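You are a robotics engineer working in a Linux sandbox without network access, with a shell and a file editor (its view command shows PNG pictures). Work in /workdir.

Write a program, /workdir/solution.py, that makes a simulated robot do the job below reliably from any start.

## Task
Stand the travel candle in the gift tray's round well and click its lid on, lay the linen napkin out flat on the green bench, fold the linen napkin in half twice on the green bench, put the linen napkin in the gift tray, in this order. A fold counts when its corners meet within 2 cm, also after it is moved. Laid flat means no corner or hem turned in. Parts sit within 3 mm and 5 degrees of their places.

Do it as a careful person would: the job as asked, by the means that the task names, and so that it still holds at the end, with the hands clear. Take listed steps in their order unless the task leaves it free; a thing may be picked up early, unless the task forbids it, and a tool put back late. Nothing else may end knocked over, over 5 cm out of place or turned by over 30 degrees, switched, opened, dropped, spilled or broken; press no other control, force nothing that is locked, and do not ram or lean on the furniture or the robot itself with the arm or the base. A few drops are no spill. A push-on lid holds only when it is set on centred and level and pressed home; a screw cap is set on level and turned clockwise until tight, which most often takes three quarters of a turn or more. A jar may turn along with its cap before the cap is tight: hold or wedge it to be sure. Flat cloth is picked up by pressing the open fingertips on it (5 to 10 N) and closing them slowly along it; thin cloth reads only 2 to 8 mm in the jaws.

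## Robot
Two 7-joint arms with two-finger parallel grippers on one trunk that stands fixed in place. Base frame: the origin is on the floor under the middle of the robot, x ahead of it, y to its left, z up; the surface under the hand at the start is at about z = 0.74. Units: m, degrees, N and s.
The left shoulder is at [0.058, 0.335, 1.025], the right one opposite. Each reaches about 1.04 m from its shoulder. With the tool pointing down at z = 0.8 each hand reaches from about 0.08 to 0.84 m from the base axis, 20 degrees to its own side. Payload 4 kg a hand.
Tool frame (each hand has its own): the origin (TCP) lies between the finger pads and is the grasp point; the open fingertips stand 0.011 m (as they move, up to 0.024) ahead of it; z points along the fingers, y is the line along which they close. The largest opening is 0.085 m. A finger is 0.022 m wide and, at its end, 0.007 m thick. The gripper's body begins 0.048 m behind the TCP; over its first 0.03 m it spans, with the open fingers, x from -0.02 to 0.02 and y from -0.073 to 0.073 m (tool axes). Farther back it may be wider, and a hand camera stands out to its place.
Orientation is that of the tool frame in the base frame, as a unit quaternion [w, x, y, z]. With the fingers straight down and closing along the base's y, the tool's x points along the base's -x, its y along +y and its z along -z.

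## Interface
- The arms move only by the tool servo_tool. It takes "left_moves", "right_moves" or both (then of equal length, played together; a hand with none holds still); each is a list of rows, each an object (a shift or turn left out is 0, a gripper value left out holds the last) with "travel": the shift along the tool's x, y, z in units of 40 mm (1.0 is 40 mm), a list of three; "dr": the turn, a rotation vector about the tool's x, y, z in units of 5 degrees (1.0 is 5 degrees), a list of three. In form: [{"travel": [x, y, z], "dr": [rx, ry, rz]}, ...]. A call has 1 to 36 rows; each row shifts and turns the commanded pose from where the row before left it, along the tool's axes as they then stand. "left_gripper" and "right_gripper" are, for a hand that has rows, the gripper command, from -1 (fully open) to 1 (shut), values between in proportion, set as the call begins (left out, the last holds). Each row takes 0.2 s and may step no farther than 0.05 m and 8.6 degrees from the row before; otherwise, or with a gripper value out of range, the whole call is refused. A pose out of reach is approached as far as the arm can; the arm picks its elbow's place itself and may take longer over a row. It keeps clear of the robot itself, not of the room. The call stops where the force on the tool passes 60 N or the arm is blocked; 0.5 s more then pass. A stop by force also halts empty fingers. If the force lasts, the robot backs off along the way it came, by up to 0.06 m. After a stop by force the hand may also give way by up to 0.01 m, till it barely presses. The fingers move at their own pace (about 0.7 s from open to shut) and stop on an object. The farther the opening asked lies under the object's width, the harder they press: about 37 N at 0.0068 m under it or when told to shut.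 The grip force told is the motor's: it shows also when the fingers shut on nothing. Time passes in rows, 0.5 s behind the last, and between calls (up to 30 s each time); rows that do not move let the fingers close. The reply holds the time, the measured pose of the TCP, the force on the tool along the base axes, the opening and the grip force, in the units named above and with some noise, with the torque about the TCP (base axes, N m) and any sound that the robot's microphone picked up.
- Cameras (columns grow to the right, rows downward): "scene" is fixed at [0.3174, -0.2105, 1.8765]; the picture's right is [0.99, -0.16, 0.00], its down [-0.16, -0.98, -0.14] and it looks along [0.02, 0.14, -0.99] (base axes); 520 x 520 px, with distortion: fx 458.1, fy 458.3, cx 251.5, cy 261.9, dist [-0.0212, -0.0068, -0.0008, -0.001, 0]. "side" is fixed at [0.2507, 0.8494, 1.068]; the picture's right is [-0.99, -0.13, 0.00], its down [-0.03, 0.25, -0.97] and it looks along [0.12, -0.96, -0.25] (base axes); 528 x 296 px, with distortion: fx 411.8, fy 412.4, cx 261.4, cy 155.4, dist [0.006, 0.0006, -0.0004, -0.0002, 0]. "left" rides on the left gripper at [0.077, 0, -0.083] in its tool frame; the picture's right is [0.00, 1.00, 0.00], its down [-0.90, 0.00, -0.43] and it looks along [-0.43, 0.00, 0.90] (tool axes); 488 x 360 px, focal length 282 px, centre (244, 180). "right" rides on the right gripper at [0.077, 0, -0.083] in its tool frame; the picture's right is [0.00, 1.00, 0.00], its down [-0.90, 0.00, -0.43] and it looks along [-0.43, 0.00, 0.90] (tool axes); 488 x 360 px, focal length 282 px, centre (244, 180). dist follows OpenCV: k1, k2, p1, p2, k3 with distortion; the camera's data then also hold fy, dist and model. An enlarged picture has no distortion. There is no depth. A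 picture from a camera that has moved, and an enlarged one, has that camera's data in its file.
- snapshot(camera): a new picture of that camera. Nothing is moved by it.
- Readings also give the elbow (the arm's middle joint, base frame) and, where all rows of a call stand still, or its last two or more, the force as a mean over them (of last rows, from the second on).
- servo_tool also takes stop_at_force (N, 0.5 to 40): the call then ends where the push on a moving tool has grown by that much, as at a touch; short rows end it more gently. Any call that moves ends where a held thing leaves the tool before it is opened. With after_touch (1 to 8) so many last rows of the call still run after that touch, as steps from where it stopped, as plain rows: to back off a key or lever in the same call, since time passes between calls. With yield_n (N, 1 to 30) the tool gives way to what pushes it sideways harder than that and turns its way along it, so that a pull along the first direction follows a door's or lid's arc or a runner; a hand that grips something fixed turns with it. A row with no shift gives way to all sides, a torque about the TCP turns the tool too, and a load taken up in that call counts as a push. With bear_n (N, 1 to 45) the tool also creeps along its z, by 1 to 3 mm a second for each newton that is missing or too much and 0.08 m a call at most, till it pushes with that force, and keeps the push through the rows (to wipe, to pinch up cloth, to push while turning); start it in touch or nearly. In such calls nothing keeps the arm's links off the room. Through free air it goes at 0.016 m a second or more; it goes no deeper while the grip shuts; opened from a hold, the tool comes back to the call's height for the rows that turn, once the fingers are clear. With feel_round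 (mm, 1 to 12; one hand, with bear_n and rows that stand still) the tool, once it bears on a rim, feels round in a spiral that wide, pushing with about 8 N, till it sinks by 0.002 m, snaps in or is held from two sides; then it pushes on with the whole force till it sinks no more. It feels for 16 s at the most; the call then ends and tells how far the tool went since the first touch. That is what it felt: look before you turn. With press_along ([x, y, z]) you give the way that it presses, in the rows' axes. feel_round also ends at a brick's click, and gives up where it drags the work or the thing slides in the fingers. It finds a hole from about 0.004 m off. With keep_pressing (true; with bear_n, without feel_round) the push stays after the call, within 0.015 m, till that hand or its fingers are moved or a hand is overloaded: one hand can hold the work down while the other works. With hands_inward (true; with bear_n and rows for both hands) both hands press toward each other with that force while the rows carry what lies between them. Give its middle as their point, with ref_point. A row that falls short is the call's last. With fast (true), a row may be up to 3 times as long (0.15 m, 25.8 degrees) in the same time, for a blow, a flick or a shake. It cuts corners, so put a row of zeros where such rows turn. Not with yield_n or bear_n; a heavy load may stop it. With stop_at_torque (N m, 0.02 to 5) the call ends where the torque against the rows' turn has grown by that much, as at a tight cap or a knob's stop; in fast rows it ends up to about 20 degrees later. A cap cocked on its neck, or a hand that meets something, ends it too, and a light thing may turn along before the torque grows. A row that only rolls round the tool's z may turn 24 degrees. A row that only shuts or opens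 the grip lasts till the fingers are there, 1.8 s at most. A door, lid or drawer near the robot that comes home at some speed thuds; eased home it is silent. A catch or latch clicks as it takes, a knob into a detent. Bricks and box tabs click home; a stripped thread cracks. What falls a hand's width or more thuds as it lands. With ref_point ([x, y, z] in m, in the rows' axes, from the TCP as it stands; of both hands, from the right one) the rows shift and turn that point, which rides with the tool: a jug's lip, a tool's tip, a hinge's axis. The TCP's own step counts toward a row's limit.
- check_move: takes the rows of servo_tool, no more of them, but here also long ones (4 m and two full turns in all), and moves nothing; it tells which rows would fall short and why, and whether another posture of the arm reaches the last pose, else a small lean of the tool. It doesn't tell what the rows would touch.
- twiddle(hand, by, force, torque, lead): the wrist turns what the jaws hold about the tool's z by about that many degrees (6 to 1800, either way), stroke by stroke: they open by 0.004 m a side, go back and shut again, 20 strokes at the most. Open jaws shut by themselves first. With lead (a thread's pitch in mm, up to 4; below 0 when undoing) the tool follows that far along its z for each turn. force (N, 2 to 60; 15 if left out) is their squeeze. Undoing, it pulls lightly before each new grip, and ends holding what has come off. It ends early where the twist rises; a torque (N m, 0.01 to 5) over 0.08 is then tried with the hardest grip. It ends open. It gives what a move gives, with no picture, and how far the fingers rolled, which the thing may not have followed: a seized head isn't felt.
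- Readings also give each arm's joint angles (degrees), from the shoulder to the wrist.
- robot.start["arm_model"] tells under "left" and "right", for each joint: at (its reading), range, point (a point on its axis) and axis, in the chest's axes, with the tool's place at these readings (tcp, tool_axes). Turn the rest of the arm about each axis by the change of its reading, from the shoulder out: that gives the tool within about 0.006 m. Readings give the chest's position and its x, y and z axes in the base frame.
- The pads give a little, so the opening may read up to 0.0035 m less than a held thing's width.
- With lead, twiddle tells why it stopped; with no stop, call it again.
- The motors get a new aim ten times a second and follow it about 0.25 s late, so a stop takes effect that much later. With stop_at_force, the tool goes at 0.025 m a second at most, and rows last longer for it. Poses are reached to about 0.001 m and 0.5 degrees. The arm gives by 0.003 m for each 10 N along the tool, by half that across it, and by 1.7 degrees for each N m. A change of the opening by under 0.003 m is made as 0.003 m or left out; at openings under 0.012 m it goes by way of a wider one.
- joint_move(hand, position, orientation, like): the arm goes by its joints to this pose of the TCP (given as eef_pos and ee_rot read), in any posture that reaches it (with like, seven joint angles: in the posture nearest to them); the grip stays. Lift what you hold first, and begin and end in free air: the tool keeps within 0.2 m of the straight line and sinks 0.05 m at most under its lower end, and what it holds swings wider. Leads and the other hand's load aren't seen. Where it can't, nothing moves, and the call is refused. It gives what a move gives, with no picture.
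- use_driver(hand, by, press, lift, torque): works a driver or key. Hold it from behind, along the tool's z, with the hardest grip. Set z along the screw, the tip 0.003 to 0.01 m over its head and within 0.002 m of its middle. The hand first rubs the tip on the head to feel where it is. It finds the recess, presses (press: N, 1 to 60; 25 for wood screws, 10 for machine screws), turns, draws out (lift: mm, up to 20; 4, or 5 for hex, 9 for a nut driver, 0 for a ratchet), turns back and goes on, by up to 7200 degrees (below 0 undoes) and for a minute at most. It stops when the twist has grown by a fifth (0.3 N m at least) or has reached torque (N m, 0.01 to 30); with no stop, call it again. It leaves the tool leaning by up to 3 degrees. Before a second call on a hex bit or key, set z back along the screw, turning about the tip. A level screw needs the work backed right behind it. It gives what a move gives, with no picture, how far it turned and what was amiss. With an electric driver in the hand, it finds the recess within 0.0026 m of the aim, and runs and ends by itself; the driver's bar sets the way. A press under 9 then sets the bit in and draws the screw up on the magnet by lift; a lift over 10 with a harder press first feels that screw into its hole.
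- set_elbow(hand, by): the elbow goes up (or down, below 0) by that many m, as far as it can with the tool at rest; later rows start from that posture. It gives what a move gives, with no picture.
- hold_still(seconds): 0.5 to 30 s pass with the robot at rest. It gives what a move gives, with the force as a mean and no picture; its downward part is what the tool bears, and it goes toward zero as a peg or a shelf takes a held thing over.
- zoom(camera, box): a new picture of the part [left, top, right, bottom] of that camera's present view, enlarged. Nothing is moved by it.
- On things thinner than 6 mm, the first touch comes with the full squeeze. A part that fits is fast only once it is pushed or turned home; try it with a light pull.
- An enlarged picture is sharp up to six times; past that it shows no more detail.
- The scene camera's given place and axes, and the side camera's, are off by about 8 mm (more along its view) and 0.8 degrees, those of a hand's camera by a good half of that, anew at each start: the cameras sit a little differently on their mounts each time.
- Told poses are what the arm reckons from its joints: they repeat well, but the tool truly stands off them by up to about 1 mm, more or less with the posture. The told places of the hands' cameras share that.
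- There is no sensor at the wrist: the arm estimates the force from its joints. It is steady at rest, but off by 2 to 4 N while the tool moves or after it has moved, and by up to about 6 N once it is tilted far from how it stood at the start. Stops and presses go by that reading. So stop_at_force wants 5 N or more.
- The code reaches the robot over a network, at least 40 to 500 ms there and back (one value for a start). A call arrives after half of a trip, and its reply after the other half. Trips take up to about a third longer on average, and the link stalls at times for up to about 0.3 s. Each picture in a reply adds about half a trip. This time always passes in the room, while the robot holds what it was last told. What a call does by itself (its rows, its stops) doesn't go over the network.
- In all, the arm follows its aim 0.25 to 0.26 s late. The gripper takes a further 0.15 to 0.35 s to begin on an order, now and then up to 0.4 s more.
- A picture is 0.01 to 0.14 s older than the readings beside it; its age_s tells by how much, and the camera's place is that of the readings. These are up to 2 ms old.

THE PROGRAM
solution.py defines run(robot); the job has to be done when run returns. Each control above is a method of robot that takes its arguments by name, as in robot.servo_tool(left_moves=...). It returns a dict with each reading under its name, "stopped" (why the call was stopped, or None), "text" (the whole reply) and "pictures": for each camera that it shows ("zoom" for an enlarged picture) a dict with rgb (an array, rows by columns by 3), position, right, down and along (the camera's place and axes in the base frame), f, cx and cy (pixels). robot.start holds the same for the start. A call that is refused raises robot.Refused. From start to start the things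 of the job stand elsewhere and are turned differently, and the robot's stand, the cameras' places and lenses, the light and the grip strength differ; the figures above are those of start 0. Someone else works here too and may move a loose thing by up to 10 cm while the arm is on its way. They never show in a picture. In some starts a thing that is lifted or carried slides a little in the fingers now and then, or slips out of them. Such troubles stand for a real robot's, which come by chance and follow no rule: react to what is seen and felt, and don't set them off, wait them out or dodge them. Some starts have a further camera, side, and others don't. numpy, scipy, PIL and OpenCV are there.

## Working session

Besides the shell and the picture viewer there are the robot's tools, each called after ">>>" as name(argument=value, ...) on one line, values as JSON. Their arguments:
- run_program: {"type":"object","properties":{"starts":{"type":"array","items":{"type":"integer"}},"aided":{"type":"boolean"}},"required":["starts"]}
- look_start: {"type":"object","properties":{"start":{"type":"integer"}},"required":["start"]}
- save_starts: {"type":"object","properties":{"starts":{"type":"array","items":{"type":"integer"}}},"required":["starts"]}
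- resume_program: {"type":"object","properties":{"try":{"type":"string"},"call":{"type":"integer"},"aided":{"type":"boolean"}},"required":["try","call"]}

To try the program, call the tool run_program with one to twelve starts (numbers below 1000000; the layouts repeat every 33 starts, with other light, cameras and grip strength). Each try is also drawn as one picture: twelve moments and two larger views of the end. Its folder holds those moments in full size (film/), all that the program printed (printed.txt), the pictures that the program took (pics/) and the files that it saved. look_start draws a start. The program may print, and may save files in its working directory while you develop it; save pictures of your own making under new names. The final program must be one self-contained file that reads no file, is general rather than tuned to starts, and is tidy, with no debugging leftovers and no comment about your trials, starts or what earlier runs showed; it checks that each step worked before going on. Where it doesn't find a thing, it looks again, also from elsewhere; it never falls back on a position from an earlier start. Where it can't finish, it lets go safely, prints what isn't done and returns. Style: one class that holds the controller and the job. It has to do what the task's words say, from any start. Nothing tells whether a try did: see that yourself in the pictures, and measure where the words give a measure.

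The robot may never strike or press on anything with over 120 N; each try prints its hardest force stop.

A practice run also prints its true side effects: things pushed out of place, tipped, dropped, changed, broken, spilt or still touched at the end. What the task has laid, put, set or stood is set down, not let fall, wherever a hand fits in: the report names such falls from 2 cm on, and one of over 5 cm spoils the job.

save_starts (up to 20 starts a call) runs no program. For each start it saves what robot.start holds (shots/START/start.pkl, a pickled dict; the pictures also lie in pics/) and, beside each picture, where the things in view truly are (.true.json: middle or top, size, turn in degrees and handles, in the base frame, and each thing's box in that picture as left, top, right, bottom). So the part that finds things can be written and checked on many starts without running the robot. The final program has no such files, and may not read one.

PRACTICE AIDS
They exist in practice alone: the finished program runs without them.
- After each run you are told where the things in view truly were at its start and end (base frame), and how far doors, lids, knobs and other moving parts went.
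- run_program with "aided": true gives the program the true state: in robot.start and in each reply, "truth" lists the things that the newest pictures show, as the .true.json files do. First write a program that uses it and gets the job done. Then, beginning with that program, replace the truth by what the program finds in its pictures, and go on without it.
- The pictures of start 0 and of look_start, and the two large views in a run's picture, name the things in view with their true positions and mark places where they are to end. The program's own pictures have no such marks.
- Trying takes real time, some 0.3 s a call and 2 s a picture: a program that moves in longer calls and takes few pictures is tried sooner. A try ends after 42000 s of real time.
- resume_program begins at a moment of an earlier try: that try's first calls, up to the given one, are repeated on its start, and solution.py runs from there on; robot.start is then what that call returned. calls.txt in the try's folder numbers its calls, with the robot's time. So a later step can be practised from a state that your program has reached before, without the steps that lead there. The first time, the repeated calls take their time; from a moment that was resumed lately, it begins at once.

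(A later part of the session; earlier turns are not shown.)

```bash
cd /workdir && cat src/d_job.py && cat src/x_cloth5.py && cat src/dev.py
```

```text
# ---------------------------------------------------------------------- controller and job

class GiftPacker:
    """Moves the two arms and does the job step by step; a step that can't be done raises RuntimeError."""

    def __init__(self, robot):
        self.robot, self.now = robot, robot.start
        self.mat = dict.fromkeys(HANDS)
        self.mount = dict.fromkeys(HANDS, np.zeros(6))
        self.front = self.well = self.tray = self.tray_axis = self.napkin = self.laid = None
        self.clicked = False

    # ------------------------------------------------------------------------------ moving

    def at(self, hand):
        """The hand's measured pose."""
        position, (w, x, y, z) = self.now[hand + '_eef_pos'], self.now[hand + '_ee_rot']
        tool = Rotation.from_quat([x, y, z, w]).as_matrix()
        lean = unit(tool[:2, 2]) * math.degrees(math.atan2(length(tool[:2, 2]), -tool[2, 2]))
        yaw = -heading((axes(pose(position, 0, 0, lean)).T @ tool)[:2, 0])
        wound = heading(position - SHOULDER[hand]) + SIDE[hand] * (180 - self.now[hand + '_joint angles'][6])
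        return pose(position, position[2], wound + wrap(yaw - wound), lean)

    def width(self, hand):
        return self.now[hand + '_width']

    def is_at(self, hand, p):
        miss = self.at(hand) - p
        return length(miss[:3]) < 0.004 and abs(wrap(miss[3])) + length(miss[4:]) < 4

    def move(self, paths, step=0.048, turn=8.3, width=None, rows=1, **options):
        """Takes the hands together through their waypoints, and tells what stopped them, if anything."""
        ways = [np.vstack([self.at(hand), path]) for hand, path in paths.items()]
        ways = np.array([np.pad(w, ((0, max(map(len, ways)) - len(w)), (0, 0)), 'edge') for w in ways])
        legs = np.diff(ways, axis=1)
        need = np.maximum(np.linalg.norm(legs[..., :3], axis=2) / step,
                          (np.abs(legs[..., 3]) + np.linalg.norm(legs[..., 4:], axis=2)) / turn).max(0)
        knots = np.append(0, np.cumsum(need + 1e-6))
        count, moves = max(rows, math.ceil(knots[-1] - 1e-3)), {}
        for hand, way in zip(paths, ways):
            way = np.column_stack([np.interp(np.linspace(0, knots[-1], count + 1), knots, c) for c in way.T])
            moves[hand] = [{'travel': (axes(a).T @ (b - a)[:3] / 0.04).tolist(),
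                            'dr': (Rotation.from_matrix(axes(a).T @ axes(b)).as_rotvec(degrees=True) / 5).tolist()}
                           for a, b in zip(way, way[1:])]
            if width is not None:
                options[hand + '_gripper'] = float(np.clip(1 - 2 * width / WIDEST, -1, 1))
        for k in range(0, count, 36):
            self.now = self.robot.servo_tool(**{h + '_moves': m[k:k + 36] for h, m in moves.items()}, **options)
            self.clicked |= 'snap' in self.now['text'] or 'click' in self.now['text']
            if self.now['stopped']:
                return self.now['stopped']
        return None

    def hold(self, hands, rows=1, **options):
        return self.move({hand: self.at(hand) for hand in hands}, rows=rows, **options)

    def try_go(self, targets, width=None):
        """Takes empty hands to their poses, a long way through free air; tells whether they got there."""
        far = [h for h, p in targets.items() if length((p - self.at(h))[:2]) > 0.07 or abs((p - self.at(h))[3]) > 30]
        low = [h for h in far if self.at(h)[2] < FREE_AIR - 0.01]
        if low:
            self.move({hand: lifted(hand, self.at(hand)) for hand in low})
        for hand in far:
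            p = lifted(hand, targets[hand])
            x, y, z, w = Rotation.from_matrix(axes(p)).as_quat()
            with contextlib.suppress(self.robot.Refused):
                self.now = self.robot.joint_move(hand=hand, position=p[:3].tolist(), orientation=[w, x, y, z],
                                                 like=elbow_up(hand, p))
        if not all(self.is_at(h, p) and (width is None or abs(self.width(h) - width) < 0.003) for h, p in targets.items()):
            self.move({h: [lifted(h, p) if h in far else p, p] for h, p in targets.items()}, width=width)
        return all(self.is_at(hand, p) for hand, p in targets.items())

    def go(self, targets, width=None):
        if not (self.try_go(targets, width) or self.try_go(targets, width)):
            raise RuntimeError(f'the {" or ".join(targets)} hand does not get where it should')

    # ----------------------------------------------------------------------------- looking

    def look(self, hand):
        picture = self.robot.snapshot(camera=hand)['pictures'][hand]
        view = remount(make_view(picture, hand, self.mat[hand]), self.mount[hand])
        self.mat[hand] = view['mat']
        return view

    def calibrate(self):
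        """Finds the bench's front edge and how the cameras sit on the hands, from views of the mat."""
        self.go({hand: pose((0.36, SIDE[hand] * 0.22), 1.1, SIDE[hand] * 10) for hand in reversed(HANDS)}, WIDEST)
        views = [self.look(hand) for hand in HANDS]
        points = grid((0.1, -0.3), (1.0, 0.3), CELL, BENCH)
        bare = bench_map(views, points)[0].mean(1) > 0.3
        if not bare.any():
            raise RuntimeError('the green bench is not in view')
        self.front = points[bare.argmax(), 0, 0]
        x = min(self.front + 0.2, 0.58)
        for yaw, z in ((190, 0.92), (100, 0.92), (10, 0.9), (10, 1.0)):
            self.go({hand: pose((x, SIDE[hand] * 0.23), z, SIDE[hand] * yaw) for hand in HANDS}, WIDEST)
            views += [self.look(hand) for hand in HANDS]
        self.mount = mount_errors(views)

    def survey(self, finder):
        """Looks over the bench from one place after another till finder, given a view, finds something."""
        for ahead, aside, z in ((0.05, 0.25, 1.1), (0.0, 0.4, 1.05), (0.15, 0.15, 1.05), (0.2, 0.35, 1.0)):
            self.go({h: reaching(h, (max(self.front + ahead, 0.3), SIDE[h] * min(aside, 0.3 + 0.1 * SIDE[h])), z, SIDE[h] * 15)
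                     for h in HANDS}, WIDEST)
            for hand in HANDS:
                found = finder(self.look(hand))
                if found is not None:
                    return found
        return None

    def inspect(self, hand, kind, guess, yaw):
        """Looks closely at a round thing from just above, and gives the middle of its top or None."""
        target = reaching(hand, guess[:2] + 0.05 * toward(yaw), max(guess[2] + 0.07, 0.845), yaw)
        self.go({hand: target}, 0.076)
        return spot_round(self.look(hand), kind, guess, 0.014)

    def locate_tray(self):
        """Finds the tray's well and compartment."""
        middle = self.survey(lambda view: find_tray(view)[0] if view['hand'] == 'right' else None)
        for z in (1.1, 1.12, 1.15, 1.08):
            if middle is None:
                break
            self.go({'right': reaching('right', middle + [0, 0.015], z, -90)})
            view = self.look('right')
            middle, axis = find_tray(view)
            if axis is None:
                continue
            if self.tray_axis is None:
                self.tray_axis = max(axis, -axis, key=lambda way: fit_round(
                    view, 'well', np.append(middle + WELL_OFFSET * way, TRAY_TOP), 0.012)[1])
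            self.tray_axis = axis * np.sign(self.tray_axis @ axis)
            self.tray, self.well = middle, middle + WELL_OFFSET * self.tray_axis
            return
        raise RuntimeError('the gift tray is not found')

    # ---------------------------------------------------------------------- candle and lid

    def room_map(self, view):
        """Points of the bench and how far each lies from the nearest thing on it that the view shows."""
        points = grid((self.front, -0.7), (self.front + 0.6, 0.75), 2 * CELL, BENCH + 0.01)
        return points[..., :2], depth(~shrink(bench_map([view], points)[1], 1)) * 2 * CELL

    def roomy_yaw(self, hand, top, view):
        """The yaw at which the open fingers have most room beside a part."""
        points, room = self.room_map(view)

        def cost(turn):
            fingers = [top[:2] + reach * toward(SIDE[hand] * turn + 90) for reach in (-0.06, 0.06)]
            free = min(0.02, *(room.flat[np.linalg.norm(points - f, axis=2).argmin()] for f in fingers))
            uneven = abs(axes(reaching(hand, top, BENCH + 0.025, SIDE[hand] * turn))[2, 1])
            return turn / 8000 + uneven / 2 - free

        return SIDE[hand] * min(range(20, 171, 15), key=cost)

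    def relay_spot(self, view):
        """A bare place near the bench's front that both hands reach."""
        points, room = self.room_map(view)
        far = np.max([np.linalg.norm(points - SHOULDER[hand][:2], axis=2) for hand in HANDS], 0)
        inside = np.minimum(points[..., 0] - self.front, points[..., 1] - self.well[1] - TRAY_SIZE[1] / 2)
        score = np.minimum(np.minimum(room, inside), 0.09) - 0.1 * far - (far > 0.65)
        return points.reshape(-1, 2)[score.argmax()]

    def route(self, start, end, view):
        """Points of a short way over the bench from start to end that keeps off what lies between."""
        points, room = self.room_map(view)
        room[np.linalg.norm(points - start, axis=2) < 0.05] = 1
        room[points[..., 1] < self.well[1] + TRAY_SIZE[1]] = 1

        def cost(way):
            cells = np.clip((way - points[0, 0]) / (2 * CELL), 0, np.array(room.shape) - 1).astype(int)
            crowded = np.clip(0.05 - room[tuple(cells.T)], 0, None)
            return np.linalg.norm(np.diff(way, axis=0), axis=1) @ (1 + 200 * crowded[1:])

        low, high = np.minimum(start, end), np.maximum(start, end) + 0.02
        vias = [(start + end) / 2, *grid((self.front + 0.03, low[1]), high, 0.02, 0)[..., :2].reshape(-1, 2)]
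        return min((np.vstack([np.linspace(start, via, 25), np.linspace(via, end, 25)]) for via in vias), key=cost)

    def holds(self, hand, kind):
        return abs(self.width(hand) - ROUND[kind]['width']) < 0.004 and self.now[hand + '_grasp_force'] > 5

    def let_go(self, hand):
        for _ in range(2):
            if self.width(hand) < 0.07:
                self.hold([hand], width=0.076)
        self.move({hand: lifted(hand, self.at(hand))})

    def pick(self, hand, kind, guess, yaw):
        """Grips the candle or lid by its sides, and gives the middle of its top in the tool's axes, or None."""
        shape = ROUND[kind]
        top = self.inspect(hand, kind, guess, yaw)
        if top is None:
            return None
        grip = reaching(hand, top, top[2] - shape['height'] + shape['tips'] + tip_ahead(shape['width']), yaw)
        self.move({hand: shifted(grip, z=top[2] + 0.035 - grip[2])})
        self.move({hand: grip}, 0.005, stop_at_force=12)
        between = spot_round(self.look(hand), kind, top, 0.008)
        if self.is_at(hand, grip) and between is not None and length(between - top) < 0.005:
            self.hold([hand], width=shape['width'] - 0.008)
            if self.holds(hand, kind):
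                return axes(grip).T @ (top - self.at(hand)[:3]) * [1, 0, 1]
        self.let_go(hand)
        return None

    def carry(self, hand, kind, held, way, yaw):
        """Carries the held part low along the way, and higher near the well; tells whether it got there."""
        here, lift = self.at(hand), held[2] + ROUND[kind]['height']
        feet = np.interp(np.linalg.norm(way - self.well, axis=1), [0.08, 0.14], [ROUND[kind]['over'], TRAY_TOP + 0.008])
        path = [pose(xy, foot + lift, turn, turned(here[4:], turn - here[3]))
                for xy, foot, turn in zip(way, feet, np.interp(range(len(way)), [10, 40], [here[3], yaw]))]
        self.move({hand: path}, 0.035)
        return self.holds(hand, kind) and self.is_at(hand, path[-1])

    def set_down(self, hand, kind, held, xy, floor, rim):
        """Lowers the held part onto the floor at xy; where it lands on a rim instead, feels round for the way in."""
        p, tool = self.at(hand), axes(self.at(hand))
        seen = fit_round(self.look(hand), kind, p[:3] + tool @ held, 0.012, [tool[:, 2], np.zeros(3)])[0]
        slid = (seen - p[:3]) @ tool[:, 2] - held[2]
        foot = tool @ (held + [0, 0, slid if 0.0045 < abs(slid) < 0.011 else 0]) - [0, 0, ROUND[kind]['height']]
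        down = pose(xy - foot[:2], floor - foot[2], p[3], p[4:])
        misses = grid_around((0, 0), 0.006, 0.0003, 0)[..., :2]
        belief = np.exp(-(misses ** 2).sum(-1) / (2 * 0.0015 ** 2))
        for _ in range(12):
            aim = shifted(down, misses.reshape(-1, 2)[blur(belief, 3).argmax()])
            over = shifted(aim, z=rim - floor + 0.006)
            self.move({hand: [pose(self.at(hand), max(over[2], self.at(hand)[2]), p[3], p[4:]),
                              pose(over, max(over[2], self.at(hand)[2]), p[3], p[4:]), over]}, 0.02, rows=2)
            self.move({hand: shifted(aim, z=-0.008)}, 0.002, stop_at_force=6)
            if not self.holds(hand, kind):
                return False
            if rim == floor or self.at(hand)[2] - down[2] < (rim - floor) / 2:
                return True
            belief[np.linalg.norm(misses - (self.at(hand) - down)[:2], axis=-1) < 0.0012] *= 0.1
        return False

    def transfer(self, hand, kind, top, view, to_well):
        """Takes the candle or lid from where it is to the well, or to a place where the right hand gets it."""
        shape, yaw = ROUND[kind], SIDE[hand] * 70
        held = self.pick(hand, kind, top, self.roomy_yaw(hand, top, view))
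        if held is None:
            return False
        if to_well and self.carry(hand, kind, held, self.route(top[:2], self.well + 0.06 * toward(yaw), view), yaw):
            self.move({hand: shifted(self.at(hand), z=max(0.0, 0.835 - self.at(hand)[2]))})
            seat = spot_round(self.look(hand), shape['seat'], np.append(self.well, shape['rim']), 0.012)
            if seat is not None:
                self.well = seat[:2]
                if self.set_down(hand, kind, held, self.well, shape['floor'], shape['rim']):
                    self.let_go(hand)
                    return True
        if self.holds(hand, kind):
            spot = self.relay_spot(view)
            self.carry(hand, kind, held, self.route(self.at(hand)[:2], spot, view), yaw)
            if self.holds(hand, kind):
                self.set_down(hand, kind, held, self.at(hand)[:2], BENCH, BENCH)
        self.let_go(hand)
        return False

    def bring(self, kind):
        """Finds the candle or lid and sets it in its place at the well, by way of the left hand if need be."""
        def finder(view):
            top = find_round(view, kind)
            return None if top is None else (top, view)

        for _ in range(8):
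            found = self.survey(finder)
            if found is None:
                break
            top, view = found
            if length((top - SHOULDER['right'])[:2]) > 0.66:
                self.transfer('left', kind, top, view, False)
                continue
            self.go({'left': pose((0.3, 0.5), 1.05, 40)})
            if not self.transfer('right', kind, top, view, True):
                self.locate_tray()
                continue
            top = self.inspect('right', kind, np.append(self.well, ROUND[kind]['floor'] + ROUND[kind]['height']), -70)
            note(kind, 'at', top, 'well', self.well)
            if top is not None and length(top[:2] - self.well) < 0.005:
                self.well = top[:2] if kind == 'candle' else self.well
                return
            if top is not None:
                self.transfer('right', kind, top, view, False)
        raise RuntimeError(f'the {kind} does not get to its place')

    def stand_candle(self):
        self.bring('candle')

    def close_candle(self):
        self.clicked = False
        self.bring('lid')
        seated = pose(self.well, ROUND['lid']['floor'] + ROUND['lid']['height'] + tip_ahead(0), -70)
        self.go({'right': shifted(seated, z=0.025)}, 0)
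        self.hold(['right'], width=0)
        for deeper in (0.0, 0.0015, 0.003):
            self.move({'right': shifted(seated, z=-0.005)}, 0.003, stop_at_force=8)
            self.hold(['right'], 8, bear_n=45)
            if deeper and not self.clicked:
                self.move({'right': shifted(self.at('right'), z=-deeper)}, rows=3)
            home = self.clicked or deeper == 0.003 and self.at('right')[2] < seated[2]
            self.move({'right': shifted(seated, z=0.03)})
            if home:
                return
        raise RuntimeError('the lid does not click on')



LIMIT = 800
# start: probe, drag, fold offset, lean of the hem hand, bite
PLAN = {0.4956: (0, .03, .004, 10, .045), 0.473: (0, .045, .004, 10, .033), 0.4597: (0, .03, .006, 14, .033),
        0.4844: (0, .045, .006, 7, .045), 0.4807: (0, .03, .002, 10, .045), 0.4625: (0, .045, .004, 14, .045),
        0.5365: (0, .03, .004, 7, .033), 0.5208: (0, .045, .002, 10, .033), 0.4628: (0, .045, .005, 10, .04),
        0.5181: (1, .03, .0, 10, .04), 0.5009: (2, .045, .0, 10, .045), 0.4701: (3, .045, .0, 10, .033)}
PROBES = [(20, .046, 7, 1), (35, .046, 7, 1), (3, .046, 7, 1), (25, .07, 7, 1), (25, .046, 25, 1), (8, .046, 7, 0), (25, .046, 7, 0)]


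def gaps(robot):
    t = robot.thing('linen napkin')
    if not t: return None
    c = np.array(t['own_corners'])
    return np.round([length(c[i] - c[j]) for i, j in itertools.combinations(range(4), 2)], 3), t['lies_open'], t['top_z']


def run(robot):
    job = GiftPacker(robot)
    job.probe, job.drag, offset, lean, bite = PLAN.get(robot.start['left_eef_pos'][0], PLAN[0.4956])
    job.calibrate()
    note('mount', job.mount, 'front', job.front)
    job.locate_tray()
    job.stand_candle()
    job.close_candle()
    robot.parts = False
    note('VARIANT', job.probe, job.drag, offset, lean, bite, 'tray', job.tray, job.tray_axis)
    job.napkin = job.workplace() + [0.1, 0.3]

    def state(tag):
        outline = job.see_napkin()['outline']
        note(tag, sides(frame(outline)), hollow(outline), gaps(robot))
        return outline

    while True:
        outline = job.spread_napkin()
        size = sides(frame(outline)).mean()
        note('FLAT', size, gaps(robot))
        job.laid = None
        job.fold_once(outline, offset)
        outline = state('FOLD1')
        box = frame(outline)
        if not (abs(sides(box)[0] - size / 2) < 0.025 and abs(sides(box)[1] - size) < 0.03):
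            continue
        if job.probe:
            ends, across = job.long_middles(outline)
            out = toward(across)
            job.park('right')
            for force, opening, tilt, slow in PROBES[2 * job.probe - 2:] + PROBES[:2 * job.probe - 2]:
                p = pinching('left', ends[0] - 0.03 * out, across + 180, opening, -tilt * out)
                job.go({'left': shifted(p, z=0.03)}, opening)
                job.move({'left': p}, 0.008)
                job.hold(['left'], 8, bear_n=force)
                if slow:
                    job.hold(['left'], 2, bear_n=force, width=0)
                else:
                    job.move({'left': shifted(job.at('left'), z=0.001)}, rows=4, width=0)
                job.hold(['left'], 2)
                note('PROBE', force, opening, tilt, slow, job.width('left'))
                job.look('left')
                job.stroke({'left': (0, 0)}, width=opening)
                job.move({'left': shifted(job.at('left'), z=0.03)})
            job.probe = 0
            outline = state('FOLD1b')
        job.fold_again(outline, lean)
        outline = state('FOLD2')
        if np.abs(sides(frame(outline)) - size / 2).max() < 0.03:
            break
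    job.locate_tray()
    lay = turned(job.tray_axis, 90)
    lay = lay if lay[1] < 0 else -lay
    middle = job.tray + COMPARTMENT_OFFSET * job.tray_axis
    for to_tray in (False, True):
        box = frame(outline)
        edge = box[[0, 1]].mean(0)
        out = turned(unit(box[1] - box[0]), -90)
        edge = outline[np.linalg.norm(outline - edge, axis=1).argmin()]
        way = lay if to_tray else toward(180)
        turn = wrap(heading(way) - heading(out))
        yaw = job.yaw_for('right', heading(out) + 90, 90)
        job.park('left')
        if not job.scoop(edge, out, yaw, bite):
            job.unscoop(out, bite + 0.009)
            bite = 0.055
            outline = state('MISS')
            continue
        end = middle + (size / 4 - bite + 0.004) * lay if to_tray else edge - (bite - 0.004) * out
        job.lay_down(['right'], end, way, yaw + turn, size / 2 - bite, 0.012 if to_tray else 0.008)
        job.unscoop(way, bite - 0.003)
        if not to_tray:
            outline = state('MOVED')
    job.go({'right': reaching('right', middle - [0.03, 0], 1.0, -180, lean=(10, 0))}, WIDEST)
    job.look('right')
    note('DONE', gaps(robot))


# ---------------------------------------------------------------- development wrapper
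import pickle as _pickle, time as _time, traceback as _tb, builtins as _bi


class _Logged:
    def __init__(self, robot):
        self._r, self.start, self.Refused, self.n = robot, robot.start, robot.Refused, 0
        self.log = open('log.txt', 'w', buffering=1)
        self.dump = open('calls.pkl', 'wb')
        self.truth = robot.start.get('truth')
        self._save('start', {}, robot.start)

    def _save(self, name, kw, r):
        r = dict(r)
        r['pictures'] = {c: dict(p, rgb=cv2.imencode('.png', p['rgb'])[1]) for c, p in r.get('pictures', {}).items()}
        _pickle.dump((name, kw, r), self.dump); self.dump.flush()

    def __getattr__(self, name):
        def call(**kw):
            t = _time.time()
            r = getattr(self._r, name)(**kw)
            self.n += 1
            self._save(name, kw, r)
            if r.get('truth') and r.get('pictures'): self.truth = r['truth']
            args = {k: (len(v) if k.endswith('moves') else np.round(v, 3).tolist() if not isinstance(v, (str, bool)) else v) for k, v in kw.items()}
            s = f'#{self.n} {name} {args} real {_time.time() - t:.0f}'
            if 'time_s' in r:
                s += f" t={r['time_s']}"
                for h in ('left', 'right'):
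                    if h + '_moves' in kw or kw.get('hand') == h:
                        s += f" | {h[0]} {r[h + '_eef_pos']} F{r[h + '_wrist_force']} w{r[h + '_width']} g{r[h + '_grasp_force']}"
                extra = [l for l in r['text'].split('\n') if not l.startswith(('time_s', 'left_', 'right_', 'chest', 'left joints', 'right joints'))]
                if extra: s += ' || ' + ' / '.join(extra)
            elif name == 'check_move':
                s += ' ' + r['text']
            elif r.get('truth'):
                for o in r['truth']:
                    if o['name'] == 'linen napkin': s += f" nap {o['own_corners']} open {o['lies_open']} top {o['top_z']}"
                    elif o['name'].startswith('travel') and getattr(self, 'parts', True): s += f" {o['name'][-3:]} {o['centre']} tilt {o['tilt']}"
            self.log.write(s + '\n')
            return r
        return call

    def thing(self, name):
        for o in self.truth or []:
            if o['name'] == name: return o


_LOG = []


def note(*a):
    s = ' '.join(str(np.round(x, 4).tolist()) if isinstance(x, (np.ndarray, np.floating, float)) else str(x) for x in a)
    if _LOG: _LOG[0].write('    ' + s + '\n')
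    else: _bi.print('    ' + s)


_run = run


def run(robot):
    r = _Logged(robot)
    _LOG[:] = [r.log]
    try:
        _run(r)
    except Exception:
        note(_tb.format_exc())
        print(_tb.format_exc()[-400:])
```

```bash
cd /workdir && cat src/b_see.py && cat sm.sh cl.sh lg.sh && cat st.py f3.py sn.py && cat fake.py && cat /tmp/h.py
```

```text
# ------------------------------------------------------------------------ pictures and masks

def blur(image, sigma):
    return cv2.GaussianBlur(np.asarray(image, np.float32), (0, 0), sigma)


def disc(radius):
    return cv2.getStructuringElement(cv2.MORPH_ELLIPSE, (2 * int(radius) + 1,) * 2)


def shrink(mask, radius):
    return cv2.erode(mask.astype(np.uint8), disc(radius)) > 0


def grow(mask, radius):
    return cv2.dilate(mask.astype(np.uint8), disc(radius)) > 0


def depth(mask):
    """How many cells deep each cell lies in the mask."""
    return cv2.distanceTransform(mask.astype(np.uint8), cv2.DIST_L2, 5)


def blobs(mask):
    """The mask's connected parts, the largest first."""
    _, labels, stats, _ = cv2.connectedComponentsWithStats(mask.astype(np.uint8))
    return [labels == k + 1 for k in np.argsort(-stats[1:, cv2.CC_STAT_AREA])[:12]]


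def make_view(picture, hand, mat=None):
    """A hand camera's picture with its geometry, and its colours relative to the bench's green mat."""
    told = np.array([picture['right'], picture['down'], picture['along']], float)
    view = {'hand': hand, 'told': (np.array(picture['position'], float), told), 'f': picture['f'],
            'centre': np.array([picture['cx'], picture['cy']]) - 0.5}
    soft = np.log(blur(picture['rgb'], 0.8) + 4)
    v, u = (np.indices(soft.shape[:2]) - view['centre'][::-1, None, None]) / view['f']
    view['clear'] = (v < 0.10) | (np.abs(u) < 0.25)
    if mat is None:
        green = (soft[..., 0] < soft[..., 1] - 0.1) & (soft[..., 2] < soft[..., 1] + 0.1) & (soft[..., 1] > 3.5)
        mat = np.median(soft[green & view['clear']], 0)
    log = soft - mat
    view.update(mat=mat, log=log, warm=log[..., 0] - log[..., 1], blue=log[..., 2] - log[..., 1])
    return remount(view, np.zeros(6))


def remount(view, error):
    """The view with its camera shifted and turned by error, in the camera's own axes."""
    at, told = view['told']
    return dict(view, at=at + error[:3] @ told, axes=Rotation.from_rotvec(error[3:]).as_matrix() @ told)


def project(view, points):
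    """Pixel coordinates of base-frame points."""
    d = (np.asarray(points, float) - view['at']) @ view['axes'].T
    return d[..., :2] / np.maximum(d[..., 2:], 1e-6) * view['f'] + view['centre']


def rays(view, pixels):
    """Base-frame directions through pixels."""
    d = (np.asarray(pixels, float) - view['centre']) / view['f']
    return np.concatenate([d, np.ones_like(d[..., :1])], -1) @ view['axes']


def on_plane(view, pixels, z):
    d = rays(view, pixels)
    return view['at'] + d * ((z - view['at'][2]) / d[..., 2:])


def sample(view, image, points):
    """The image's values at base-frame points, zero outside it."""
    uv = np.clip(project(view, points), -9, 9999).astype(np.float32)
    count = uv[..., 0].size
    rows = np.resize(uv.reshape(-1, 2), (-(-count // 512) * 512, 2)).reshape(-1, 512, 2)
    values = cv2.remap(np.asarray(image, np.float32), rows, None, cv2.INTER_LINEAR)
    return values.reshape(-1, *image.shape[2:])[:count].reshape(uv.shape[:-1] + image.shape[2:])


# ------------------------------------------------------------------------ camera calibration

def mat_texture(view, points):
    """The mat's mottling seen from above, and where the view shows it."""
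    bare = view['clear'] & (np.abs(view['warm']) < 0.22) & (np.abs(view['blue']) < 0.2) & (view['log'][..., 1] > -0.6)
    bare &= rays(view, np.indices(bare.shape)[::-1].transpose(1, 2, 0))[..., 2] < -0.55
    seen = shrink(grow(sample(view, bare, points) > 0.5, 3), 8)
    grey = sample(view, view['log'].mean(2), points) * seen
    band = blur(grey, 1.0) / (blur(seen, 1.0) + 1e-3) - blur(grey, 5) / (blur(seen, 5) + 1e-3)
    return (np.clip(band, -0.06, 0.06) * seen).astype(np.float32), seen


def mat_matches(views, points, reach, half=20):
    """Pixel pairs that show the same patch of the mat in two views."""
    maps = [mat_texture(v, points) for v in views]
    cell, wide, found = points[1, 0, 0] - points[0, 0, 0], half + reach, []
    for a, b in itertools.combinations(range(len(views)), 2):
        both = cv2.blur((maps[a][1] & maps[b][1]).astype(np.float32), (2 * half + 1,) * 2)
        here, there = [], []
        for i, j in itertools.product(*(range(wide, n - wide, half) for n in both.shape)):
            if both[i, j] < 0.85:
                continue
            area = maps[b][0][i - wide:i + wide + 1, j - wide:j + wide + 1]
            patch = maps[a][0][i - half:i + half + 1, j - half:j + half + 1]
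            score = cv2.matchTemplate(area, patch, cv2.TM_CCOEFF_NORMED)
            p, q = np.unravel_index(score.argmax(), score.shape)
            if score[p, q] > 0.5 and 0 < min(p, q) and max(p, q) < 2 * reach:
                low, high = score[[p - 1, p], [q, q - 1]], score[[p + 1, p], [q, q + 1]]
                shift = np.array([p, q]) - reach + (low - high) / (2 * (low + high) - 4 * score[p, q] - 1e-9)
                here.append(points[i, j])
                there.append(points[i, j] + np.append(shift * cell, 0))
        if here:
            found.append((a, b, project(views[a], here), project(views[b], there)))
    return found


def mount_errors(views):
    """How each hand's camera sits off its told place, from overlapping views of the mat."""
    spots = np.array([v['at'][:2] for v in views])
    points = grid(spots.min(0) - 0.25, spots.max(0) + 0.25, 0.0015, BENCH)
    spread, errors = np.tile([0.004] * 3 + [0.008] * 3, 2), np.zeros(12)

    def mounted(e):
        return [remount(v, (e * spread).reshape(2, 6)[HANDS.index(v['hand'])]) for v in views]

    def misfit(e, matches):
        m = mounted(e)
        gaps = [on_plane(m[a], p, BENCH) - on_plane(m[b], q, BENCH) for a, b, p, q in matches]
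        return np.concatenate([g[:, :2].ravel() / 0.0006 for g in gaps] + [e])

    for reach in (14, 4):
        matches = mat_matches(mounted(errors), points, reach)
        for scale in (8, 1):
            errors = least_squares(misfit, errors, args=(matches,), loss='cauchy', f_scale=scale).x
    return dict(zip(HANDS, (errors * spread).reshape(2, 6)))


# ------------------------------------------------------------ finding tray, candle and lid

def bench_map(views, points):
    """Which of the points are bare mat in some view, and which lie on the bench but are covered in all."""
    bare, seen = np.zeros((2,) + points.shape[:2], bool)
    for view in views:
        green = (view['warm'] < 0.2) & (np.abs(view['blue']) < 0.22) & (view['log'][..., 1] > -1.1)
        shown, green = np.moveaxis(sample(view, np.dstack([view['clear'], green]), points), -1, 0)
        seen |= shown > 0.99
        bare |= (shown > 0.99) & (green > 0.5)
    bare = shrink(grow(bare, 2), 2)
    bench = np.zeros(bare.shape, np.uint8)
    wide = [m for m in blobs(shrink(bare, 4)) if m.sum() > 2000]
    if wide:
        cv2.fillConvexPoly(bench, cv2.convexHull(cv2.findNonZero(np.any(wide, 0).astype(np.uint8))), 1)
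    bench = grow(bench, 4)
    return bare & bench, seen & ~bare & bench


def outline_score(view, kind, centres, gap):
    """How well the edge of a round thing shows, were the middle of its top at each of the centres."""
    shape = ROUND[kind]
    out = np.array([np.append(toward(a), 0) for a in np.arange(0, 360, 7.5)])
    far = (out * (centres.reshape(-1, 3).mean(0) + shape['radius'] * out - view['at'])).sum(1) > 0
    edge = shape['radius'] * out - np.outer(far, [0, 0, shape['far_drop']])
    image = np.dstack([view['blue'] if kind == 'candle' else view['log'], np.ones(view['blue'].shape)])
    inner, outer = (sample(view, image, centres[..., None, :] + edge + s * gap * out) for s in (-1, 1))
    step = (inner - outer)[..., :-1]
    step = {'candle': step[..., 0], 'well': -step.mean(-1), 'lid': np.linalg.norm(step, axis=-1)}[kind]
    return (np.tanh(step / shape['contrast']) * (inner[..., -1] * outer[..., -1] > 0.99)).mean(-1)


def fit_round(view, kind, guess, reach, ways=((1, 0, 0), (0, 1, 0))):
    """The middle of a round thing's top, sought along two ways from the guess, and how well it shows."""
    centre = np.array(guess, float)
    for span, cell, gap in ((reach, 0.001, 0.0016), (0.0016, 0.0002, 0.0008)):
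        centres = centre + grid_around((0, 0), span, cell, 0)[..., :2] @ np.asarray(ways, float)
        score = outline_score(view, kind, centres, gap)
        centre = centres[np.unravel_index(score.argmax(), score.shape)]
    return centre, float(outline_score(view, kind, centre, 0.0016))


def has_colour(view, kind):
    """The pixels that have the pink of the wax or the gold, or glare, of the lid."""
    if kind == 'candle':
        return (view['warm'] > 0.42) & (view['blue'] > 0.16)
    light = view['log'][..., 1]
    return (view['warm'] > 0.22) & (view['blue'] < np.interp(light, [0.5, 0.8], [-0.2, -0.1])) | (light > 0.8)


def spot_round(view, kind, guess, reach):
    """The middle of the top of the candle, lid or well near the guess, or None."""
    top, score = fit_round(view, kind, guess, reach)
    top[:2] -= ROUND[kind]['bias'] * unit((top - view['at'])[:2])
    if kind == 'well':
        return top if score > 0.3 else None
    patch = grid_around((0, 0), 0.03, 0.001, 0)
    radius, colour = np.linalg.norm(patch, axis=-1), sample(view, has_colour(view, kind), top + patch)
    alone = kind == 'lid' or colour[radius > 0.027].mean() < 0.12
    return top if score > 0.3 and colour[radius < 0.017].mean() > 0.85 and alone else None


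def find_round(view, kind):
    """The middle of the top of the candle or the lid where it stands on the bench, or None."""
    points = grid_around(view['at'], 0.5, CELL, BENCH + ROUND[kind]['height'])
    deep = depth(bench_map([view], points)[1] & (sample(view, has_colour(view, kind), points) > 0.5)) * CELL
    peaks = (deep > 0.014) & (deep < 0.034) & (deep >= cv2.dilate(deep, disc(15)))
    tops = [spot_round(view, kind, points[blob].mean(0), 0.008) for blob in blobs(grow(peaks, 2))]
    return max((t for t in tops if t is not None), key=lambda t: outline_score(view, kind, t, 0.0016), default=None)


def find_tray(view):
    """The middle of the wood that shows on the bench and, if that is the whole tray, its long axis."""
    points = grid_around(view['at'], 0.6, CELL, TRAY_TOP)
    covered = bench_map([view], points)[1]
    wood = sample(view, (view['warm'] > 0.25) & (view['blue'] < -0.06), points) > 0.5
    for blob in blobs(shrink(covered, 5)):
        if (blob & wood).sum() > max(0.6 * blob.sum(), 0.004 / CELL ** 2):
            box = cv2.minAreaRect((points[grow(blob, 5)][:, :2] * 1000).astype(np.float32))
            corners = cv2.boxPoints(box).astype(float) / 1000
            short, long = sorted(np.diff(corners[:3], axis=0), key=length)
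            whole = np.abs([length(long), length(short)] - TRAY_SIZE).max() < 0.025
            return corners.mean(0), unit(long) if whole else None
    return None, None


#!/bin/bash
# sm.sh runs... : stage summary
for r in "$@"; do echo "== $r"; sed -n '/VARIANT/,$p' /workdir/runs/$r/log.txt | awk '/^#/{n=$1} /^    (VARIANT|EMPTY|STATE|half|CHOICE|LOST|FLAT|FOLD|DONE|MISS|TRAY|FIX|DRAW|PROBE|MOVED|W |Runtime)/{sub(/^ +/,""); printf "%s %s; ", ($1=="STATE"||$1~/FOLD/)?n:"", substr($0,1,130)}' | sed -e 's/\(0\.[0-9][0-9][0-9]\)[0-9]*/\1/g; s/STATE //g; s/array//g; s/CHOICE [^ ]* [^ ]*/C/g; s/ 0\././g; s/  */ /g; s/ tray [^;]*//'; echo; done
#!/bin/bash
# cl.sh run [width]: compact log of the cloth part
sed -n '/VARIANT/,$p' /workdir/runs/$1/log.txt | sed -e 's/servo_tool //' -e "s/'//g" -e 's/_moves//g' -e 's/_gripper/G/g' -e 's/the force on the tool changed by as much as was asked.*/FORCE/' -e 's/snapshot {camera: \(.\)[a-z]*} real/snap \1/' -e 's/orientation: [^]]*], like: [^]]*]//' -e '/^#[0-9]* snap [lr]/s/ nap.*//' -e 's/left/L/g; s/right/R/g; s/, /,/g' | grep -v '^  File\|^    [~^]\|^    _run\|^    job\|^    self\|^    raise' | cut -c1-${2:-230}
#!/bin/bash
# lg.sh run from to : compact log
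sed -e 's/ nap \[\[.*top [0-9.]*//' -e 's/servo_tool //' -e "s/'//g" -e 's/_moves//g' -e 's/the force on the tool changed by as much as was asked.*/FORCE/' /workdir/runs/$1/log.txt | awk -v a=${2:-0} -v b=${3:-9999} '/^#/{n=substr($1,2)+0} n>=a && n<=b' | cut -c1-${4:-210}
from cv import *
# st.py cols width runs... : all napkin looks of the runs
def groups(run,C):
    out=[]
    for word in ('SEE','TAIL'):
        for n in mark(run,word):
            ks=[k for k in range(n,max(n-6,0),-1) if C[k][0]=='snapshot' and C[k][1]['camera'] in HANDS][:2 if word=='SEE' else 1]
            out.append(ks[::-1])
    return sorted(out)
if __name__=='__main__':
    items=[]
    for a in sys.argv[3:]:
        run,_,sl=a.partition(':'); C=load(run); G=groups(run,C)
        if sl: G=eval('G['+sl.replace('-',':',1).replace('m','-')+']')
        items+=[draw(run,C,g) for g in G]
    sheet(items,int(sys.argv[1]),int(sys.argv[2]))
import sys
from cv import *
from st import groups
# f3.py run... : corner places at each stage, and close top views
items=[]
for run in sys.argv[3:]:
    C=load(run); G=groups(run,C)
    for tag in ('FLAT','FOLD1','FOLD2','MOVED','MISS'):
        for n in mark(run,tag+' '):
            g=[g for g in G if g[-1]<=n][-1]; T=thing(C[g[-1]][2],'linen napkin') or thing(C[g[0]][2],'linen napkin')
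            c=np.array(T['own_corners']); 
            print(run,n,tag,[tuple(int(round(x)) for x in (p-[*T['centre'][:2],.74])*1e3) for p in c],T['top_z'])
            if tag!='FLAT':
                t,im=draw(run,C,g,span=.19 if tag=='FOLD1' else .11,cell=.0005); items.append((tag+' '+t,im))
sheet(items,int(sys.argv[1]),int(sys.argv[2]))
import sys
from cv import *
# sn.py cols w run:fromtag:totag[:crop] : the working snapshots (not the SEE ones) between two marks
from st import groups
items=[]
for a in sys.argv[3:]:
    run,t0,t1=a.split(':')[:3]; C=load(run); see={k for g in groups(run,C) for k in g}
    lo=mark(run,t0)[0]; hi=([n for n in mark(run,t1) if n>lo]+[len(C)-1])[0]
    for k in range(lo,hi+1):
        if C[k][0]=='snapshot' and k not in see and C[k][1]['camera'] in HANDS:
            h=C[k][1]['camera']; r=C[k][2]; b=C[k-1][2]
            if b.get(h+'_eef_pos',[0,0,2])[2]>1.02: continue
            im=pic(C,k)['rgb']; im=np.clip(im*(230/np.percentile(im,99.5)),0,255).astype(np.uint8)
            if a.count(':')>2: im=im[70:300,100:388]
            items.append((f"{run.split('start')[1]}#{k} w{b.get(h+'_width',0)*1e3:.1f} z{b.get(h+'_eef_pos',[0,0,0])[2]*1e3-740:.0f}",im))
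sheet(items,int(sys.argv[1]),int(sys.argv[2]))
# dry run: replays a recorded run's pictures with a perfect robot, to catch coding errors
import sys,pickle,numpy as np
from rl import *
from scipy.spatial.transform import Rotation
src=open('solution.py').read(); G={}; exec(src,G)
class Fake:
    Refused=type('Refused',(Exception,),{})
    def __init__(s,start): s.start=start; s.r=dict(start); s.r['pictures']={}; s.r['stopped']=None; s.r['text']=''
    def _fix(s,h):
        p=np.array(s.r[h+'_eef_pos']); q=s.r[h+'_ee_rot']; R=Rotation.from_quat(q[1:]+q[:1]).as_matrix()
        sd=G['SIDE'][h]; yaw=G['heading'](-R[:2,0]); az=G['heading'](p-G['SHOULDER'][h])
        s.r[h+'_joint angles']=[0]*6+[G['wrap'](sd*(az-yaw)+180)]
    def servo_tool(s,**k):
        s.r=dict(s.r)
        for h in ('left','right'):
            if h+'_moves' in k:
                p=np.array(s.r[h+'_eef_pos']); q=s.r[h+'_ee_rot']; R=Rotation.from_quat(q[1:]+q[:1])
                rows=k[h+'_moves']; assert len(rows)<=36
                for m in rows[:len(rows)//3+1 if 'stop_at_force' in k else 99]:
                    assert np.linalg.norm(m['travel'])*.04<=.05*(3 if k.get('fast') else 1) and np.linalg.norm(m['dr'])*5<=8.6*(3 if k.get('fast') else 1),m
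                    p=p+R.apply(np.array(m['travel'])*.04); R=R*Rotation.from_rotvec(np.array(m['dr'])*5,degrees=True)
                x,y,z,w=R.as_quat(); s.r[h+'_eef_pos']=p.tolist(); s.r[h+'_ee_rot']=[w,x,y,z]; s._fix(h)
                if h+'_gripper' in k: s.r[h+'_width']=max(0.002,(1-k[h+'_gripper'])/2*.085)
        return s.r
    def joint_move(s,hand,position,orientation,like):
        s.r=dict(s.r); s.r[hand+'_eef_pos']=position; s.r[hand+'_ee_rot']=list(orientation); s._fix(hand); return s.r
    def snapshot(s,camera): return s.r
import sys; sys.path.insert(0,'/workdir')
from cv import *
from st import groups
from fake import G,Fake,load
J=G['GiftPacker']
def outl(run,i):
    C=load(run); g=groups(run,C)[i]; v=views_of(run,C,g); return napkin_of(run,C,g,v,np.array(thing(C[g[0]][2],'linen napkin')['centre'][:2]))
def rect(c,a,b,t=0):
    pts=grid_around(c,.3,.0015,0); d=pts[...,:2]-c; o=trace((abs(d@toward(t))<a/2)&(abs(d@toward(t+90))<b/2),pts); return {'outline':o,'red':np.zeros(len(o),bool),'whole':True}
base=[outl('008_start28',0),outl('009_start16',1),outl('009_start16',3),rect((.55,0),.305,.33),rect((.5,0),.31,.33),rect((.55,0),.33,.33)]
def cal(s): s.front=0.3; s.well=np.array([.4,-.4]); s.tray=s.well+[.111,0]; s.tray_axis=np.array([-1.,0])
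J.calibrate=cal
for n in ('locate_tray','stand_candle','close_candle'): setattr(J,n,lambda s:None)
J.see_napkin=lambda s:seq.pop(0); J.look=lambda s,h:None
Fake.thing=lambda s,n:{'lies_open':1,'own_corners':np.eye(4)[:,:3],'top_z':0}
o=Fake.servo_tool
def st_(s,**k):
    r=o(s,**k)
    if V: print({a:(len(b) if 'moves' in a else b) for a,b in k.items()},*[np.round(job_at(r,h),3) for h in HANDS if h+'_moves' in k])
    if s.big:
        for h in HANDS: r[h+'_width']=max(r[h+'_width'],0.004)
    return r
def job_at(r,h):
    j=J.__new__(J); j.now=r; return j.at(h)
Fake.servo_tool=st_
st=load('008_start2')[0][2]
for x,big,V in ((0.4956,1,1),(0.5181,0,0)):
    Fake.big=big
    st=dict(st,left_eef_pos=[x,.2,1.0],right_eef_pos=[.45,-.2,1.0])
    seq=base[2*big:]+[rect((.6,0),.32,.16,25)]*(2-big)+[rect((.5,0),.16,.16)]*3
    G['_run'](Fake(st))
```

```bash
cd /workdir && ./sm.sh runs/012_start* 2>&1 | head -150; ls runs | head -100; du -sh runs
```

```text
== runs/012_start0
sed: can't read /workdir/runs/runs/012_start0/log.txt: No such file or directory

== runs/012_start1
sed: can't read /workdir/runs/runs/012_start1/log.txt: No such file or directory

== runs/012_start10
sed: can't read /workdir/runs/runs/012_start10/log.txt: No such file or directory

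== runs/012_start13
sed: can't read /workdir/runs/runs/012_start13/log.txt: No such file or directory

== runs/012_start19
sed: can't read /workdir/runs/runs/012_start19/log.txt: No such file or directory

== runs/012_start24
sed: can't read /workdir/runs/runs/012_start24/log.txt: No such file or directory

== runs/012_start27
sed: can't read /workdir/runs/runs/012_start27/log.txt: No such file or directory

== runs/012_start3
sed: can't read /workdir/runs/runs/012_start3/log.txt: No such file or directory

== runs/012_start4
sed: can't read /workdir/runs/runs/012_start4/log.txt: No such file or directory

== runs/012_start5
sed: can't read /workdir/runs/runs/012_start5/log.txt: No such file or directory

== runs/012_start7
sed: can't read /workdir/runs/runs/012_start7/log.txt: No such file or directory

== runs/012_start9
sed: can't read /workdir/runs/runs/012_start9/log.txt: No such file or directory

003_start0
004_start0
004_start11
004_start12
004_start2
004_start3
004_start4
004_start8
004_start9
005_start1
005_start10
005_start15
005_start17
005_start2
005_start20
005_start21
005_start26
005_start40
005_start45
005_start49
005_start63
006_start1
006_start13
006_start14
006_start16
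006_start19
006_start22
006_start23
006_start26
006_start28
006_start40
006_start5
006_start6
007_start34
007_start35
007_start38
007_start39
007_start46
007_start47
007_start49
007_start52
007_start55
007_start56
007_start59
007_start61
008_start0
008_start10
008_start12
008_start13
008_start16
008_start2
008_start22
008_start24
008_start28
008_start30
008_start4
008_start6
009_start0
009_start10
009_start12
009_start14
009_start16
009_start2
009_start22
009_start24
009_start28
009_start30
009_start4
009_start6
010_start30
011_start0
011_start10
011_start12
011_start14
011_start16
011_start2
011_start22
011_start24
011_start28
011_start30
011_start4
011_start6
012_start0
012_start1
012_start10
012_start13
012_start19
012_start24
012_start27
012_start3
012_start4
012_start5
012_start7
012_start9
2.5G	runs
```

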